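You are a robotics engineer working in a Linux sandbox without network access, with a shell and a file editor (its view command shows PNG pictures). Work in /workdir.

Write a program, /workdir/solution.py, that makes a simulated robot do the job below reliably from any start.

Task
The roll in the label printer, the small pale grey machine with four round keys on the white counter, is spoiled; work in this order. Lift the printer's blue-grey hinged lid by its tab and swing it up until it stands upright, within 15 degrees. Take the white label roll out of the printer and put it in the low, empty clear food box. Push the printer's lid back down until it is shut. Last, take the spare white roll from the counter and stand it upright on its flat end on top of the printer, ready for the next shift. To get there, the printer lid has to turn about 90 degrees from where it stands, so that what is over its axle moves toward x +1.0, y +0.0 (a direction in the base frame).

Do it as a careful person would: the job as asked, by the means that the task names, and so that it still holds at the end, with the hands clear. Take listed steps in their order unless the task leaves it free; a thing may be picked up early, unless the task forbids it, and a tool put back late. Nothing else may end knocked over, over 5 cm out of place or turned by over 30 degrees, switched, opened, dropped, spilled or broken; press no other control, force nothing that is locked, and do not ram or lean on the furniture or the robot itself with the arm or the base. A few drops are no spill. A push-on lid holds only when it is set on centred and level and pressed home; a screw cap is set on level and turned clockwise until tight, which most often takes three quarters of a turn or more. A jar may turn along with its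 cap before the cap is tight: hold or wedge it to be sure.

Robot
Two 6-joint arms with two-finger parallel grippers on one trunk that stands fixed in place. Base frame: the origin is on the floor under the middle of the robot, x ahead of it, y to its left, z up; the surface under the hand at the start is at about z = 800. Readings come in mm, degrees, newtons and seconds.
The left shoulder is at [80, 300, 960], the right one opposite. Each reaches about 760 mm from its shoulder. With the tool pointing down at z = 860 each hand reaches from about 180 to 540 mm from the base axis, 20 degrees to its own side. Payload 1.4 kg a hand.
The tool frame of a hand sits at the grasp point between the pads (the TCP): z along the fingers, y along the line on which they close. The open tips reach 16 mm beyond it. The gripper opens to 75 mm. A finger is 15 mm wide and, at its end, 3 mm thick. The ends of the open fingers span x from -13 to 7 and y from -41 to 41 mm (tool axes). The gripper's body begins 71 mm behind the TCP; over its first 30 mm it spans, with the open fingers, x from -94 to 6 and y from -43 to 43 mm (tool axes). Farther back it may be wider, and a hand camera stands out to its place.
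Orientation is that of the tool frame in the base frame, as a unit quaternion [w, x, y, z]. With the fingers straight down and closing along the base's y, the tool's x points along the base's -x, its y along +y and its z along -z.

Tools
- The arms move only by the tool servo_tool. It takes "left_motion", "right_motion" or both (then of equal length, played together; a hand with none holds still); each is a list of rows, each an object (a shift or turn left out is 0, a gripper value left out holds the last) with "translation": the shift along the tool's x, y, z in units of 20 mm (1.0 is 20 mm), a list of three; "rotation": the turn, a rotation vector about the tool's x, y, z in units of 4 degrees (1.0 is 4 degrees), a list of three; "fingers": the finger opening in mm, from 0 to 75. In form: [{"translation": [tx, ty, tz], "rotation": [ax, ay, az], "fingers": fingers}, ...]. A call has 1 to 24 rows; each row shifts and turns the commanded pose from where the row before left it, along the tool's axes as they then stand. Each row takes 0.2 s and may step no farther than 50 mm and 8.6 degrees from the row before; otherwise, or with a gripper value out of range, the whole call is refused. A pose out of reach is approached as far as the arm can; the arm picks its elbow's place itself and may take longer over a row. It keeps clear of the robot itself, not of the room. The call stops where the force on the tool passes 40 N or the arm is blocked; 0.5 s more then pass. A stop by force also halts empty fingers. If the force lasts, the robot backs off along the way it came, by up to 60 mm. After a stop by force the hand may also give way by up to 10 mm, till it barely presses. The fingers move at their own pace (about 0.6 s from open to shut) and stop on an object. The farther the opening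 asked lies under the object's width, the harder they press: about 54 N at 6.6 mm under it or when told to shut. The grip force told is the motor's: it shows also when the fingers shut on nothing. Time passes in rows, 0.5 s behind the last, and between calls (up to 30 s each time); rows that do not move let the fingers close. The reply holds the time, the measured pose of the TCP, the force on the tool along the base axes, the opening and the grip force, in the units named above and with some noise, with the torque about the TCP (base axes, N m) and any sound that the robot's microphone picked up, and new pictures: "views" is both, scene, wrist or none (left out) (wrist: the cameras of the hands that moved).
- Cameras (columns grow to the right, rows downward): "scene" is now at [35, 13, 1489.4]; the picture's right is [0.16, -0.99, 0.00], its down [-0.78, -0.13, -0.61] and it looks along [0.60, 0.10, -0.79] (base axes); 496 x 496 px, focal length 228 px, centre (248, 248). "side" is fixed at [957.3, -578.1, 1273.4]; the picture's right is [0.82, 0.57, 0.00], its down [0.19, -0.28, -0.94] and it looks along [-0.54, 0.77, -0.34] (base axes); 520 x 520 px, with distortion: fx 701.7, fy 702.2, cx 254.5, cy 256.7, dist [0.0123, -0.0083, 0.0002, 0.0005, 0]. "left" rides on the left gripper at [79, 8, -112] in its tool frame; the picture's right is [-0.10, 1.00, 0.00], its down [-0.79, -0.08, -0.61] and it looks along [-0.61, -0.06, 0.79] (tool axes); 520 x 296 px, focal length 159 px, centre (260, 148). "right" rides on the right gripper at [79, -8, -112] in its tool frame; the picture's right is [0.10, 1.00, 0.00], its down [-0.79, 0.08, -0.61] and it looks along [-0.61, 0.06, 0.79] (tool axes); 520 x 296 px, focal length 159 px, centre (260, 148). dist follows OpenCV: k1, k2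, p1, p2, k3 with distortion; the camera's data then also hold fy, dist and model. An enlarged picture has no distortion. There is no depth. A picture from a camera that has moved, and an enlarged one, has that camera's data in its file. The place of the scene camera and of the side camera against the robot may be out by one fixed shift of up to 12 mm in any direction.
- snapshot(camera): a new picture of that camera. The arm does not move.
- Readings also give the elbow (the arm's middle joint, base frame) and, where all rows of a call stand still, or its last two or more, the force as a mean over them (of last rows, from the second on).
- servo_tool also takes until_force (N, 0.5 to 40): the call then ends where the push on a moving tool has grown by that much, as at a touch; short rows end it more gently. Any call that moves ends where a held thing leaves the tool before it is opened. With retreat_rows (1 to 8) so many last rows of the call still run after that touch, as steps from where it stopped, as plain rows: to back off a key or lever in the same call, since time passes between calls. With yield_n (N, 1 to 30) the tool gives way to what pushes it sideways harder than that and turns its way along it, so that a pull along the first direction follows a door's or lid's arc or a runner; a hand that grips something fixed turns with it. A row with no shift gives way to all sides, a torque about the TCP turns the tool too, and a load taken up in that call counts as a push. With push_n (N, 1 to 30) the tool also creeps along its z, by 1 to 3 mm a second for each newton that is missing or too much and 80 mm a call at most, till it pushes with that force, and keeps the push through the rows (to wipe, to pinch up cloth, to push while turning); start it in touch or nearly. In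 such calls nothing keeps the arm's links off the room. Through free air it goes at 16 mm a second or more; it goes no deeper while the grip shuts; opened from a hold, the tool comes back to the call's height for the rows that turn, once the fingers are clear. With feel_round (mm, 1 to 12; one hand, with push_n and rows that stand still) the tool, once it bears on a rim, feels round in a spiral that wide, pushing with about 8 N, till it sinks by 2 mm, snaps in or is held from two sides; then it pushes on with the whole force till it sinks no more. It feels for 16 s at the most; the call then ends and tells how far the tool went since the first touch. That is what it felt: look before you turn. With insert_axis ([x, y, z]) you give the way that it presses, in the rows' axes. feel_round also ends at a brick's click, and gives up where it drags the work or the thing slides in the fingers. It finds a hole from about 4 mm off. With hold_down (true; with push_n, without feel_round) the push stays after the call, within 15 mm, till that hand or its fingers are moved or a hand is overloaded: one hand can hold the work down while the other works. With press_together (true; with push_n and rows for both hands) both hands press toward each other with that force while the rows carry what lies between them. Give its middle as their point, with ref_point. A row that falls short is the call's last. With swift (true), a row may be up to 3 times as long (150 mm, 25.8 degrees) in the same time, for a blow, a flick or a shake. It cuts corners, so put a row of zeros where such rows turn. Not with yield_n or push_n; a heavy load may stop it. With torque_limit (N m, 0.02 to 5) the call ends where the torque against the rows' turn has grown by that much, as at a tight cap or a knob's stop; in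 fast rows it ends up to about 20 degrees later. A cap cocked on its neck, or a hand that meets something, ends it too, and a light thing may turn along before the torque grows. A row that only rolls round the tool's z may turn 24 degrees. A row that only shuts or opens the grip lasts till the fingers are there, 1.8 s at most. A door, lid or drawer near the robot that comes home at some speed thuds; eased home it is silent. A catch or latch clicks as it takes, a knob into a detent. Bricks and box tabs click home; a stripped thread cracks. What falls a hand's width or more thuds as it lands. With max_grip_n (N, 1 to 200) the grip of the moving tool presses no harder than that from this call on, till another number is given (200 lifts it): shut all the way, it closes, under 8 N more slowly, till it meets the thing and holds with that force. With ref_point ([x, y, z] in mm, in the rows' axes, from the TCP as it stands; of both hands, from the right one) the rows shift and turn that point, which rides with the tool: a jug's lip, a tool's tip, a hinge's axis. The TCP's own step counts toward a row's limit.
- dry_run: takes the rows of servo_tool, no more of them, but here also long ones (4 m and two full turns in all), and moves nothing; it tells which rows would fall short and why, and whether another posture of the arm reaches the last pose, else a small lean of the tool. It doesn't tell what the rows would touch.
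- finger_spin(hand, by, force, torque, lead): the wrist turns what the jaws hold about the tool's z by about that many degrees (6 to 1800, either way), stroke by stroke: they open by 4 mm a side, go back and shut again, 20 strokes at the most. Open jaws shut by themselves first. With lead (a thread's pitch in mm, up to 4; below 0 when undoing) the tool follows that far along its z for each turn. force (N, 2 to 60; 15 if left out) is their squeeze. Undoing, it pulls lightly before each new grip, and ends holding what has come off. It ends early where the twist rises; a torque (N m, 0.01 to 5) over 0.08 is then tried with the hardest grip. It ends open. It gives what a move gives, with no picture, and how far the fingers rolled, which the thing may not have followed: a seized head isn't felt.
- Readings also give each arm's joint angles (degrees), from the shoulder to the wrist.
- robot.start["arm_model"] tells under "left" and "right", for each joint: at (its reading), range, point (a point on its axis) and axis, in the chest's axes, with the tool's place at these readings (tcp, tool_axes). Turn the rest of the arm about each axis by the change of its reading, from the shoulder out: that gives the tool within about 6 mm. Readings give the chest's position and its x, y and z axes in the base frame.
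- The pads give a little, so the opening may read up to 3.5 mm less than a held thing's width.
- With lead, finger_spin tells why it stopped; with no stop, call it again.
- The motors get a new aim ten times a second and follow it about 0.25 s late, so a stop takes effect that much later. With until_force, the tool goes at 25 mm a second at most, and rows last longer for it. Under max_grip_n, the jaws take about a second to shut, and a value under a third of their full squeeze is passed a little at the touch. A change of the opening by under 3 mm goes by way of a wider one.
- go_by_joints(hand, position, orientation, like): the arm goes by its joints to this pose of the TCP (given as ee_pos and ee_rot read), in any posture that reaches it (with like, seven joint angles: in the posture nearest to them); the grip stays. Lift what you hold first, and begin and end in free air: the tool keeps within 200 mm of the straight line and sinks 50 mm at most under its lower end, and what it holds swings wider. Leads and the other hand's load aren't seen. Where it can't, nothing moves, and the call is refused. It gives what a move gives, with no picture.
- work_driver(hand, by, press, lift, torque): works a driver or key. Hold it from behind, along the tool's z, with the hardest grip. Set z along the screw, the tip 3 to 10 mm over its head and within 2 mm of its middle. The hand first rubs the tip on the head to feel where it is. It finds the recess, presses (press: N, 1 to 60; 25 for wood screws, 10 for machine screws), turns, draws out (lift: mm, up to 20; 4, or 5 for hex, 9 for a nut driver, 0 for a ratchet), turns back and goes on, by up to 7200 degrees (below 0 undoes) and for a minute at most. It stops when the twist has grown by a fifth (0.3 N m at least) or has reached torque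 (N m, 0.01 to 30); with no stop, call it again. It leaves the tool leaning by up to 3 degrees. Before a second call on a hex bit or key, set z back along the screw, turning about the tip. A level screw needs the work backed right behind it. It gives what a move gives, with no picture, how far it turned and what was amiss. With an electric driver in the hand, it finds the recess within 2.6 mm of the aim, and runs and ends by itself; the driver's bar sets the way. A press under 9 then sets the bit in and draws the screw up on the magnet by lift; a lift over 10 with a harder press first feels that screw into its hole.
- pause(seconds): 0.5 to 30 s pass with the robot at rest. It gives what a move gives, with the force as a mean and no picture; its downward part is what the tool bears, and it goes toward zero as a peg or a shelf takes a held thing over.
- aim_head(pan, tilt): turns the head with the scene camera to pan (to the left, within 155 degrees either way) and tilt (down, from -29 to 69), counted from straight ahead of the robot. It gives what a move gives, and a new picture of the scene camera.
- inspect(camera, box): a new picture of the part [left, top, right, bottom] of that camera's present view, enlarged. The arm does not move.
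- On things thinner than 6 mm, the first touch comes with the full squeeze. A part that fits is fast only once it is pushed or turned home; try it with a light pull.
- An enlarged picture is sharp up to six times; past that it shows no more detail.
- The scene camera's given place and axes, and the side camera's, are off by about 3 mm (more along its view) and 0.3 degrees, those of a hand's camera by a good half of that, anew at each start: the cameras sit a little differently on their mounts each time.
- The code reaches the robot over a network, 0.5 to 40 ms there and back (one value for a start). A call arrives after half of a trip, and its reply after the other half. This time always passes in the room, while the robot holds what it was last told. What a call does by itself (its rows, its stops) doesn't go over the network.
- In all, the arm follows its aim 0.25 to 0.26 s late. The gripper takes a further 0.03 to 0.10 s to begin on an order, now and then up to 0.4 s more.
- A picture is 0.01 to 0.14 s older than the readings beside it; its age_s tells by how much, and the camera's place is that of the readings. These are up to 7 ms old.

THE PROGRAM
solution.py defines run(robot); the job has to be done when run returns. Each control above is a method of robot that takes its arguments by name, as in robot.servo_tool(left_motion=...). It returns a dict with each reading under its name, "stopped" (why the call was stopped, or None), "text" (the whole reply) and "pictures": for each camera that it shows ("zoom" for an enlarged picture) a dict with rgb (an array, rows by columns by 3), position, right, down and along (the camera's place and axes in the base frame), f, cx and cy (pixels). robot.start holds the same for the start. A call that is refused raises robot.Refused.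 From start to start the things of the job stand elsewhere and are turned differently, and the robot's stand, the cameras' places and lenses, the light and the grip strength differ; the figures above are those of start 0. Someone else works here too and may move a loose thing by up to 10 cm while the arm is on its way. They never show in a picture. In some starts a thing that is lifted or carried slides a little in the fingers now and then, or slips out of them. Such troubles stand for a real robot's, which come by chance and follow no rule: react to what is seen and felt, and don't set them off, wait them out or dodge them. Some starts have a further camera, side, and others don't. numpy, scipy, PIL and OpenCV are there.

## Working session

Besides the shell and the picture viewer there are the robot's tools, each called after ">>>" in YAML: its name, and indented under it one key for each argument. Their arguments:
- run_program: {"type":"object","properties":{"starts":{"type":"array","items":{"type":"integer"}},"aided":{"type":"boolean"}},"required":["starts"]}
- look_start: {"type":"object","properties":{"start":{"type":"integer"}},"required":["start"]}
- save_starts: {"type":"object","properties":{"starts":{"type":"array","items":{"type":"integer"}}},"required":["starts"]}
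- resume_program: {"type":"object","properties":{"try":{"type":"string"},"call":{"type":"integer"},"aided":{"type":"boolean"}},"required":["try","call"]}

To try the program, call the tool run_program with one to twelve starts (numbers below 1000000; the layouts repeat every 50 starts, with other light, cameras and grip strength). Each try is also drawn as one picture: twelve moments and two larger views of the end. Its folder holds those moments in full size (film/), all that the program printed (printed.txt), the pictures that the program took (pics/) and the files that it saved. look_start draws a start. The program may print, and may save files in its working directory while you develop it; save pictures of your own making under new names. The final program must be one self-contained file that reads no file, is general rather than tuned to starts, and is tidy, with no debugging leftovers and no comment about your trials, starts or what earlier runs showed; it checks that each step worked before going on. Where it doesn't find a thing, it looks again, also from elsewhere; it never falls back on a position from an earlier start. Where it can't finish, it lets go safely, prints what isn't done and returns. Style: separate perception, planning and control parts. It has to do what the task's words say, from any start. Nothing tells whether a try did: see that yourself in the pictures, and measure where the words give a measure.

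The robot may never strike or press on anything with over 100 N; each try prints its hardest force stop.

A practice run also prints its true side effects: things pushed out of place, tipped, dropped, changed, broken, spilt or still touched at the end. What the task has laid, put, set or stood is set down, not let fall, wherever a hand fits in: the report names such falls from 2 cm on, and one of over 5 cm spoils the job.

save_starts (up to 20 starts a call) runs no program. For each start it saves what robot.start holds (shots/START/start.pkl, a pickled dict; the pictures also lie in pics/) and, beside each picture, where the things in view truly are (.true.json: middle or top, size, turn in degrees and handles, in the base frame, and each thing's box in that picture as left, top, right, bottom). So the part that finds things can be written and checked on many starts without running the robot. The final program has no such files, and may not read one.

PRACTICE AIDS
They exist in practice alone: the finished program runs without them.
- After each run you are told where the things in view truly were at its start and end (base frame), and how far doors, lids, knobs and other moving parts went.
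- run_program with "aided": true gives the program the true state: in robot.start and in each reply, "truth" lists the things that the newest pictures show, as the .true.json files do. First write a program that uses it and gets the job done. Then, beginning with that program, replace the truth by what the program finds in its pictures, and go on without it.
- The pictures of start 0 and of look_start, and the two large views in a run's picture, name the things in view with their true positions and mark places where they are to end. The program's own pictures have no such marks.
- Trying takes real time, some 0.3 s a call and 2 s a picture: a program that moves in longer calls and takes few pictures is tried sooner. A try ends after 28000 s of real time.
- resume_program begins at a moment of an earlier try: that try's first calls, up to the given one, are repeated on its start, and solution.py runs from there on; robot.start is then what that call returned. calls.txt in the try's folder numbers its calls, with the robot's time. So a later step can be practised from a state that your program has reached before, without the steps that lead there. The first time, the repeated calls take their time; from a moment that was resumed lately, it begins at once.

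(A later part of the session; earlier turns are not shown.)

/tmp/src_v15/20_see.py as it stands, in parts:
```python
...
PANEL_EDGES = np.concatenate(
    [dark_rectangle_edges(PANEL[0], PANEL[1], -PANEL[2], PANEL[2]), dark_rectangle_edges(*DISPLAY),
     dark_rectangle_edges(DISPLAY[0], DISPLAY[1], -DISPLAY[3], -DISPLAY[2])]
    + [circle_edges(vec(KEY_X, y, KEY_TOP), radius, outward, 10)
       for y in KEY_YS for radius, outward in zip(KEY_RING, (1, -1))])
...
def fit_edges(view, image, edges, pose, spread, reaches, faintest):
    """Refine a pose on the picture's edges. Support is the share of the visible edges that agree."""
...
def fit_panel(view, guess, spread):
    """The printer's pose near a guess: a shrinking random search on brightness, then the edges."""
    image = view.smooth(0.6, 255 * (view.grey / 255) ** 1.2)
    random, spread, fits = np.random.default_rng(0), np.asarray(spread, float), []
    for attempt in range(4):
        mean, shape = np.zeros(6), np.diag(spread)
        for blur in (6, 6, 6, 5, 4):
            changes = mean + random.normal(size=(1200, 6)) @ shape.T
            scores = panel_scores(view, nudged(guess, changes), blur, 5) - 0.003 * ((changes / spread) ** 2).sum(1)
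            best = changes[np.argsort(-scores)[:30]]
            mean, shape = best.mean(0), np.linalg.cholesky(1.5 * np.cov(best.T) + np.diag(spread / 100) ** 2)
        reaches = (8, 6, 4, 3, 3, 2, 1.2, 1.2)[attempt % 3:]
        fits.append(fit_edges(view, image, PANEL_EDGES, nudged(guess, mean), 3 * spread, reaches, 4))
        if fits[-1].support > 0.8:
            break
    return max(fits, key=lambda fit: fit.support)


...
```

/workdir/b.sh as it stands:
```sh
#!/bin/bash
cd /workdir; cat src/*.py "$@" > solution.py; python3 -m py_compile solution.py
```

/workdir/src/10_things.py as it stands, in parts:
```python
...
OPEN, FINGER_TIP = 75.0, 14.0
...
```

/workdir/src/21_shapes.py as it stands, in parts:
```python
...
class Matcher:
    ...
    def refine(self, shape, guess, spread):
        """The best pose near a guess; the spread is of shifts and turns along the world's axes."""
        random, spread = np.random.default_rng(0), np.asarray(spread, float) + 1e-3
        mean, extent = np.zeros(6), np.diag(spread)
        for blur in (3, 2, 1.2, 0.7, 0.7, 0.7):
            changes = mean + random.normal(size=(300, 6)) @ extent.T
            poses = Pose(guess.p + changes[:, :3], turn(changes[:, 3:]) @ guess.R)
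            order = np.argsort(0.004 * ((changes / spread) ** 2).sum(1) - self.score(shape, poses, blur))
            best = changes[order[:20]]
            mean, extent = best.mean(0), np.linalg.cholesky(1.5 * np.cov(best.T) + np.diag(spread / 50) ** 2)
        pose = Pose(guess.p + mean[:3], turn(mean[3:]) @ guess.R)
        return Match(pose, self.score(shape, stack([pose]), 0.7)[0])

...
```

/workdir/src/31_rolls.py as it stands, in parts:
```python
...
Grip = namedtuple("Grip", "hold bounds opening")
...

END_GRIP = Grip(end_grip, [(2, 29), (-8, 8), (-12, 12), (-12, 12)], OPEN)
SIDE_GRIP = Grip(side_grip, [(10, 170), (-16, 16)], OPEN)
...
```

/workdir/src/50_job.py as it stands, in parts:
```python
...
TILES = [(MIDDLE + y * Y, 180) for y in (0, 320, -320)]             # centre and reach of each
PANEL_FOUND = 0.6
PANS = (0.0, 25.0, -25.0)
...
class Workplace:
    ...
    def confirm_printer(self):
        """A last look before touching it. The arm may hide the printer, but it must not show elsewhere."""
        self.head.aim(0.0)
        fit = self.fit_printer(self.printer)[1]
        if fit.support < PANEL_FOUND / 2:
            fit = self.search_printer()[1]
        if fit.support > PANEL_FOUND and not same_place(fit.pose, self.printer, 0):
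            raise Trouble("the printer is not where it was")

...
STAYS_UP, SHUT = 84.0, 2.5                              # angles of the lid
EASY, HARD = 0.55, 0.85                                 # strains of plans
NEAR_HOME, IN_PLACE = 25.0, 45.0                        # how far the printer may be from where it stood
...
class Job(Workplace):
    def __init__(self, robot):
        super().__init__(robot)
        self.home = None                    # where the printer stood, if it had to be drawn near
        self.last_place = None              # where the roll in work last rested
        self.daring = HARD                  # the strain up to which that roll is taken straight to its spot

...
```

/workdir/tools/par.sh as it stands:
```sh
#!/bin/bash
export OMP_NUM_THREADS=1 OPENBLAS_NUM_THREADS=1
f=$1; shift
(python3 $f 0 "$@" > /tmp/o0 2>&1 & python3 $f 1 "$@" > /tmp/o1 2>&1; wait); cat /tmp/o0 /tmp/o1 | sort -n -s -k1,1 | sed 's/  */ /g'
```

```bash
cd /workdir; python3 - <<'E'
import re
def sub(f,a,b):
    s=open(f).read(); assert s.count(a)==1,(f,a,s.count(a)); open(f,'w').write(s.replace(a,b))
sub('src/20_see.py','''    random, spread, fits = np.random.default_rng(0), np.asarray(spread, float), []
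''','''    random, spread = np.random.default_rng(0), np.asarray(spread, float)
    fits = [fit_edges(view, image, PANEL_EDGES, guess, 3 * spread, (4, 3, 2, 1.2, 1.2), 4)]
''')
sub('src/20_see.py','''"""The printer's pose near a guess: a shrinking random search on brightness, then the edges."""''',
 '''"""The printer's pose, by its edges: from the guess itself, and from a shrinking random search on brightness."""''')
sub('src/50_job.py','PANEL_FOUND = 0.6','PANEL_FOUND = 0.5')
sub('src/50_job.py','if fit.support < PANEL_FOUND / 2:','if fit.support < PANEL_FOUND:')
sub('src/50_job.py','EASY, HARD = 0.55, 0.85                                 # strains of plans','EASY, FAIR, HARD = 0.55, 0.7, 0.85                      # strains of plans')
sub('src/50_job.py','self.daring = HARD                  #','self.daring = FAIR                  #')
sub('src/31_rolls.py','END_GRIP = Grip(end_grip, [(2, 29), (-8, 8), (-12, 12), (-12, 12)], OPEN)','END_GRIP = Grip(end_grip, [(2, 29), (-8, 8), (-9, 9), (-10, 10)], OPEN)')
E
grep -n "fits\[-1\].support" -B3 -A3 src/20_see.py; cat tools/mock.py; grep -h "fit_panel" runs/01[5-9]_*/log.txt runs/02*/log.txt | grep -E " 0\.[67][0-9]\)" | head -40 | sed -E 's/ +/ /g' | cut -c1-150
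```

```text
190-            mean, shape = best.mean(0), np.linalg.cholesky(1.5 * np.cov(best.T) + np.diag(spread / 100) ** 2)
191-        reaches = (8, 6, 4, 3, 3, 2, 1.2, 1.2)[attempt % 3:]
192-        fits.append(fit_edges(view, image, PANEL_EDGES, nudged(guess, mean), 3 * spread, reaches, 4))
193:        if fits[-1].support > 0.8:
194-            break
195-    return max(fits, key=lambda fit: fit.support)
196-
# kinematic mock: python3 tools/mock.py PART layouts... [drop]
exec(open('/workdir/tools/util.py').read()); src()
import time,io,contextlib
os.chdir('/tmp')
W=type('W',(),{})()
class FakeView:
    def __init__(s,eye=vec(35,0,1489)): s.camera=Pose(eye,np.eye(3))
    def hide(s,p): pass
class Robot:
    class Refused(Exception): pass
    def __init__(s,lay):
        s.start=start(lay); s.cmd={}; s.w={'left':75.,'right':75.}; s.t=0
        for side in SIDES:
            w,x,y,z=s.start[side+'_ee_rot']; s.cmd[side]=Pose(vec(*s.start[side+'_ee_pos']),Rotation.from_quat([x,y,z,w]).as_matrix())
    def reply(s,stopped=None):
        r=dict(stopped=stopped,text='',time_s=s.t)
        for side in SIDES:
            q=Rotation.from_matrix(s.cmd[side].R).as_quat(); r[side+'_ee_pos']=list(s.cmd[side].p); r[side+'_ee_rot']=[q[3],*q[:3]]; r[side+'_grip_width']=s.w[side]; r[side+'_wrist_force']=[0,0,0]
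        return r
    def servo_tool(s,**k):
        for side in SIDES:
            rows=k.get(side+'_motion')
            if not rows: continue
            assert 1<=len(rows)<=24
            s.t+=0.2*len(rows)+.55; a=W.job.arms[side]
            for r in rows:
                t,ro=vec(*r['translation'])*20,vec(*r['rotation'])*4
                assert np.linalg.norm(t)<50 and np.linalg.norm(ro)<8.6
                s.cmd[side]=s.cmd[side]*Pose(t,turn(ro)); tool=a.model.to_world(s.cmd[side])
                if 'fingers' in r:
                    f=r['fingers']
                    if f==0 and s.w[side]>60:
                        near=[n for n,p in W.rolls.items() if np.linalg.norm(p.p-tool.p)<36]
                        if near: W.held=(side,near[0],tool.inverse()*W.rolls[near[0]]); s.w[side]=58. if abs(W.held[2].R[1,2])>.7 else 54.; W.grips+=1; W.since=0
                        elif np.linalg.norm(lid_frame(W.printer,W.lid).at(TAB_PINCH)-tool.p)<15: s.w[side]=50.; W.tab=(side,tool.inverse()*W.printer,k.get('max_grip_n'))
                        else: s.w[side]=0.
                    elif f>0:
                        s.w[side]=f
                        if W.held and W.held[0]==side: W.held=None
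                        if W.tab and W.tab[0]==side: W.tab=None
                if W.held and W.held[0]==side:
                    W.rolls[W.held[1]]=tool*W.held[2]; W.since+=1
                    if W.drop and W.held[1]==W.drop[0] and W.since>14:
                        W.rolls[W.drop[0]]=W.drop[1]; W.drop=W.held=None; s.w[side]=0.; return s.reply('the held thing left the tool')
                if W.tab and W.tab[0]==side:
                    if W.tab[2]>20:
                        P=levelled(tool*W.tab[1]); P=standing(*P.p[:2],885,bearing(P.R[:,0])); W.printer=P
                        if in_bay(P,W.rolls['old'].p) or True:
                            if W.rolls['old'].p[2]>835 and W.rolls['old'].p[2]<845: W.rolls['old']=P*CRADLE
                    else:
                        x,_,z=W.printer.local(tool.at(TAB_IN_TOOL))-HINGE; W.lid=np.degrees(np.arctan2(z,-x)-np.arctan2(TAB_PINCH[2],-TAB_PINCH[0]))
        return s.reply()
Head.aim=lambda s,pan:None
Head.look=lambda s,p:FakeView()
Arm.look=lambda s,p:FakeView(s.pose().at(HAND_CAMERA))
def search_panel(v,r): return W.printer
def fit_panel(v,g,s): return Fit(W.printer,1.,np.eye(6)*.1)
def lid_angle(v,p): return float(W.lid),2.
def find_box(v,c,r,ok): return [Match(W.box,.8)] if (abs(W.box.p-c)[:2]<r).all() and ok(stack([W.box]))[0] else []
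def fit_box(v,g): return Match(W.box,.8)
def find_rolls(v,c,r,ok): return [Match(p,.8) for n,p in W.rolls.items() if (abs(p.p-c)[:2]<r).all() and abs(foot_of(p)[2]-c[2])<9 and ok(stack([p]))[0]]
def find_roll_in_bay(v,P): return [Match(P*CRADLE,1.)] if in_bay(P,W.rolls['old'].p) else []
def fit_roll(v,g,s): return Match(g,.8 if min(r.gap(g)[0] for r in W.rolls.values())<8 else .1)
def fit_held_roll(v,t,g): return Match(g,.8)
ArmModel.learn=lambda s,*a:s.sightings.append(0)
_C=Chart
class Chart(_C):
    def __init__(s,view,known):
        s.x,s.y=np.meshgrid(s.ORIGIN[0]+s.CELL*np.arange(170),s.ORIGIN[1]+s.CELL*np.arange(320)); eye=vec(35,0,1489)
        def paint(L):
            im=np.zeros(s.x.shape,np.uint8)
            for c in L:
                g=eye+(c-eye)*((800-eye[2])/(c[:,2:]-eye[2])); cv2.fillConvexPoly(im,cv2.convexHull(((g[:,:2]-s.ORIGIN)/4).astype(np.int32)),1)
            return im>0
        st=vec(*W.T['rubber stamp']['centre'][:2],800)
        cl=paint([st+block_corners((-16,-31,0),(16,31,25)),st+block_corners((-13,-13,0),(13,13,78)),st+block_corners((-72,-195,0),(135,-85,16)),st+block_corners((-245,-650,0),(78,-325,4))]); cov=paint(known); counter=s.x>st[0]-270; s.edge=st[0]-270
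        s.clear=4*cv2.distanceTransform(np.uint8(~cl|cov),cv2.DIST_L2,5); s.room=4*cv2.distanceTransform(np.uint8(~cl&counter&~cov),cv2.DIST_L2,5)
Workplace.cords_around=lambda s,r:[]
_sc=Job.swing_cage
def sc(s,arm,plan,goal): _sc(s,arm,plan,goal); W.lid=goal if goal>20 else 0.
Job.swing_cage=sc
_i=Job.__init__
def ini(s,r): _i(s,r); W.job=s
Job.__init__=ini
NOTES=[]
def noted(f,n):
    def g(*a,**k):
        r=f(*a,**k); p=r if isinstance(r,Plan) else r[0]
        if n!='transit' and n!='look' or p.strain>.75: NOTES.append(f'{n}:{p.side[0]}{p.strain:.1f}'.replace('0.','.'))
        return r
    return g
for n in list(globals()):
    if n.startswith('plan_'): globals()[n]=noted(globals()[n],n[5:])
part=int(sys.argv[1]); mode=sys.argv[3] if len(sys.argv)>3 else ''
lays=eval(sys.argv[2])
for lay in list(lays)[part::2]:
    T=W.T=truth(lay); W.printer=true_P(lay); W.lid=0.; b=T['sample box']; W.box=standing(*b['centre'][:2],800,b['yaw']); W.held=W.tab=W.drop=None; W.grips=0
    W.rolls={'old':W.printer*CRADLE,'spare':resting_rolls(*T['label roll']['centre'][:2],800)}; rng=np.random.default_rng(lay)
    if mode:
        for _ in range(999):
            c=(W.rolls['spare'].p if mode=='spare' else (W.printer.at(CRADLE.p)+W.box.p)/2)+rng.normal(size=3)*60
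            if c[0]>T['rubber stamp']['centre'][0]-245 and all(s.distance(vec(*c[:2],830)[:,None])[0]>35 for s in printer_solids(W.printer)+box_solids(W.box)) and not over_box(W.box,c) and not over_printer(W.printer,c): break
        W.drop=(mode,resting_rolls(*c[:2],800,rng.uniform(0,180) if rng.random()<.8 else None))
    NOTES.clear(); t=time.time(); r=Robot(lay); out=io.StringIO()
    with contextlib.redirect_stdout(out): run(r)
    txt=out.getvalue().strip().replace('\n',' | ')[:400]
    if 'Stopped' in txt: print(lay,'rolls',{n:(p.p,W.printer.local(p.p)) for n,p in W.rolls.items()},'box',W.box.p)
    print(lay,txt,'grips',W.grips,'cpu %.0f robot %.0f'%(time.time()-t,r.t),'moved %.0f'%(W.job.displacement() if W.job.home else 0),' '.join(x for x in NOTES if txt!='Done.' or not x[-2:] in ('.0','.1','.2','.3') or '1.' in x),flush=True)
 29 fit_panel P[567.8 34. 885. ]/-75.8 -> fit(P[566.7 34.7 883.9]/-75.3 0.72) 
 41 fit_panel P[567.9 34.1 885. ]/-75.8 -> fit(P[567.4 34. 885.5]/-75.8 0.70) 
 71 fit_panel P[528.3 58.2 885. ]/-75.4 -> fit(P[528. 58.1 885.4]/-75.4 0.71) 
173 fit_panel P[528.1 58.1 885. ]/-75.4 -> fit(P[527.8 58. 885.4]/-75.4 0.65) 
 29 fit_panel P[496. 8.6 885. ]/-51.0 -> fit(P[497.2 10. 885.6]/-50.9 0.72) 
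 27 fit_panel P[448.7 160.3 885. ]/-50.4 -> fit(P[451.8 158.4 886.1]/-50.1 0.71) 
 16 fit_panel P[ 448.6 -203.9 885. ]/72.4 -> fit(P[ 455.4 -187.5 867.3]/71.3 0.71) 
 41 fit_panel P[ 448.2 -203.6 885. ]/72.4 -> fit(P[ 448. -203.4 885.4]/72.4 0.68) 
 64 fit_panel P[ 447.8 -203.3 885. ]/72.4 -> fit(P[ 448. -203.4 884.6]/72.4 0.74) 
173 fit_panel P[ 447.9 -203.4 885. ]/72.4 -> fit(P[ 447.8 -203.3 885.2]/72.4 0.76) 
 29 fit_panel P[459.7 -23.1 885. ]/-53.5 -> fit(P[460.1 -24.9 885. ]/-53.2 0.69) 
 38 fit_panel P[441.6 -70.3 885. ]/73.3 -> fit(P[441.8 -70.3 884.8]/73.3 0.73) 
 18 fit_panel P[459.7 -23.2 885. ]/-53.5 -> fit(P[460.1 -24.9 885.2]/-53.1 0.69) 
 27 fit_panel P[455. 92.5 885. ]/-74.7 -> fit(P[459. 92.5 880. ]/-76.0 0.72) 
 29 fit_panel P[459.8 -23.1 885. ]/-53.4 -> fit(P[460.4 -25.2 884.9]/-53.2 0.68) 
 30 fit_panel P[455.1 92.6 885. ]/-74.7 -> fit(P[458.7 92. 880.4]/-76.1 0.78) 
 33 fit_panel P[455.1 92.6 885. ]/-74.7 -> fit(P[455.8 93.3 883.7]/-74.7 0.78) 
 44 fit_panel P[454.9 92.5 885. ]/-74.7 -> fit(P[454.8 92.5 885.1]/-74.7 0.69) 
 16 fit_panel P[434.9 9.9 885. ]/55.8 -> fit(P[435.7 11.1 885.1]/55.5 0.77) 
 30 fit_panel P[455.1 92.6 885. ]/-74.7 -> fit(P[459.1 92.4 879.9]/-76.0 0.71) 
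 33 fit_panel P[455.1 92.6 885. ]/-74.7 -> fit(P[456.2 91.9 883.5]/-74.9 0.79) 
 44 fit_panel P[455. 92.6 885. ]/-74.7 -> fit(P[454.8 92.5 885.2]/-74.7 0.70) 
 30 fit_panel P[462.8 91.6 885. ]/-74.8 -> fit(P[459.9 93.7 878.7]/-75.9 0.71) 
 33 fit_panel P[462.8 91.6 885. ]/-74.8 -> fit(P[461.6 92.9 883.9]/-74.8 0.73) 
 44 fit_panel P[462.7 91.5 885. ]/-74.8 -> fit(P[462.8 91.5 885. ]/-74.8 0.68) 
 41 fit_panel P[540.7 29.6 885. ]/73.4 -> fit(P[540.6 29.6 885.2]/73.3 0.76) 
 70 fit_panel P[505.9 9.5 885. ]/75.0 -> fit(P[505.8 9.5 885.1]/75.1 0.74) 
125 fit_panel P[506. 9.4 885. ]/74.9 -> fit(P[506.4 9.3 884.7]/74.8 0.77) 
145 fit_panel P[506.2 9.4 885. ]/74.8 -> fit(P[506.2 9.4 885. ]/74.8 0.79) [3.0s]
168 fit_panel P[506.1 9.4 885. ]/74.8 -> fit(P[506.3 9.4 884.9]/74.8 0.76) 
189 fit_panel P[506.4 9.5 885. ]/74.6 -> fit(P[506.8 9.3 884.7]/74.6 0.77) 
 41 fit_panel P[540.7 29.6 885. ]/73.4 -> fit(P[540.7 29.6 885.1]/73.4 0.77) 
 72 fit_panel P[498.7 3. 885. ]/73.6 -> fit(P[498.7 3. 885.1]/73.6 0.73) 
104 fit_panel P[498.8 3. 885. ]/73.6 -> fit(P[498.8 3. 885. ]/73.6 0.79) 
```

```bash
cd /workdir; ./b.sh dev/trace.py; timeout 570 tools/par.sh tools/mock.py "[1,6,13,15,17,32,33,47,7,10,36,49,2,14]" | cut -c1-330
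```

```text
1 Done. grips 2 cpu 57 robot 288 moved 0 pick:l1.0 slide:r1.5 pick:r1.9 lift:r5.7
2 Done. grips 2 cpu 36 robot 198 moved 0 pick:l.5 pick:l.5
6 Done. grips 2 cpu 49 robot 285 moved 0 pick:l1.8 pick:r2.6 drag:r1.2 pick:r.8 lift:r.4 cage:l.6 drag:r1.1
7 Done. grips 3 cpu 57 robot 242 moved 0 pick:l1.7 pick:l1.2 pick:r.9 pick:l.5
10 Done. grips 2 cpu 45 robot 252 moved 0 lift:l1.7 pick:l2.9 pick:r.6 pick:r.6 place:r.5 place:r.5 cage:r.4
13 Done. grips 2 cpu 45 robot 314 moved 0 pick:l2.5 pick:r3.5 slide:r1.1 pick:l.4 pick:r2.8 lift:r.8 pick:l.6 pick:r2.8
14 Done. grips 2 cpu 30 robot 244 moved 0 
15 Done. grips 2 cpu 50 robot 311 moved 0 pick:l.9 pick:r1.0 pick:l.6 pick:l.6 pick:r1.3 pick:l.6
17 Done. grips 3 cpu 70 robot 326 moved 0 pick:l2.7 pick:r.6 pick:l2.5 pick:l2.5 pick:r1.3
32 Done. grips 3 cpu 82 robot 344 moved 0 drag:l4.9 pick:l1.1 pick:r.4 pick:l1.0 pick:r1.9 pick:l1.0 pick:l1.0 pick:l3.7 drag:l3.9
33 Done. grips 3 cpu 83 robot 326 moved 0 pick:l2.6 pick:r.7 pick:l2.5 pick:l2.6 pick:r1.3 pick:l2.4 pick:l2.4 place:r.4 place:r.4
36 Done. grips 3 cpu 49 robot 234 moved 0 pick:l1.5 lift:l7.8 pick:l1.6 pick:r1.5
47 Done. grips 2 cpu 46 robot 311 moved 0 pick:l2.5 pick:r2.6 slide:r.5 pick:r1.3
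49 Done. grips 2 cpu 37 robot 194 moved 0 pick:r1.6
```

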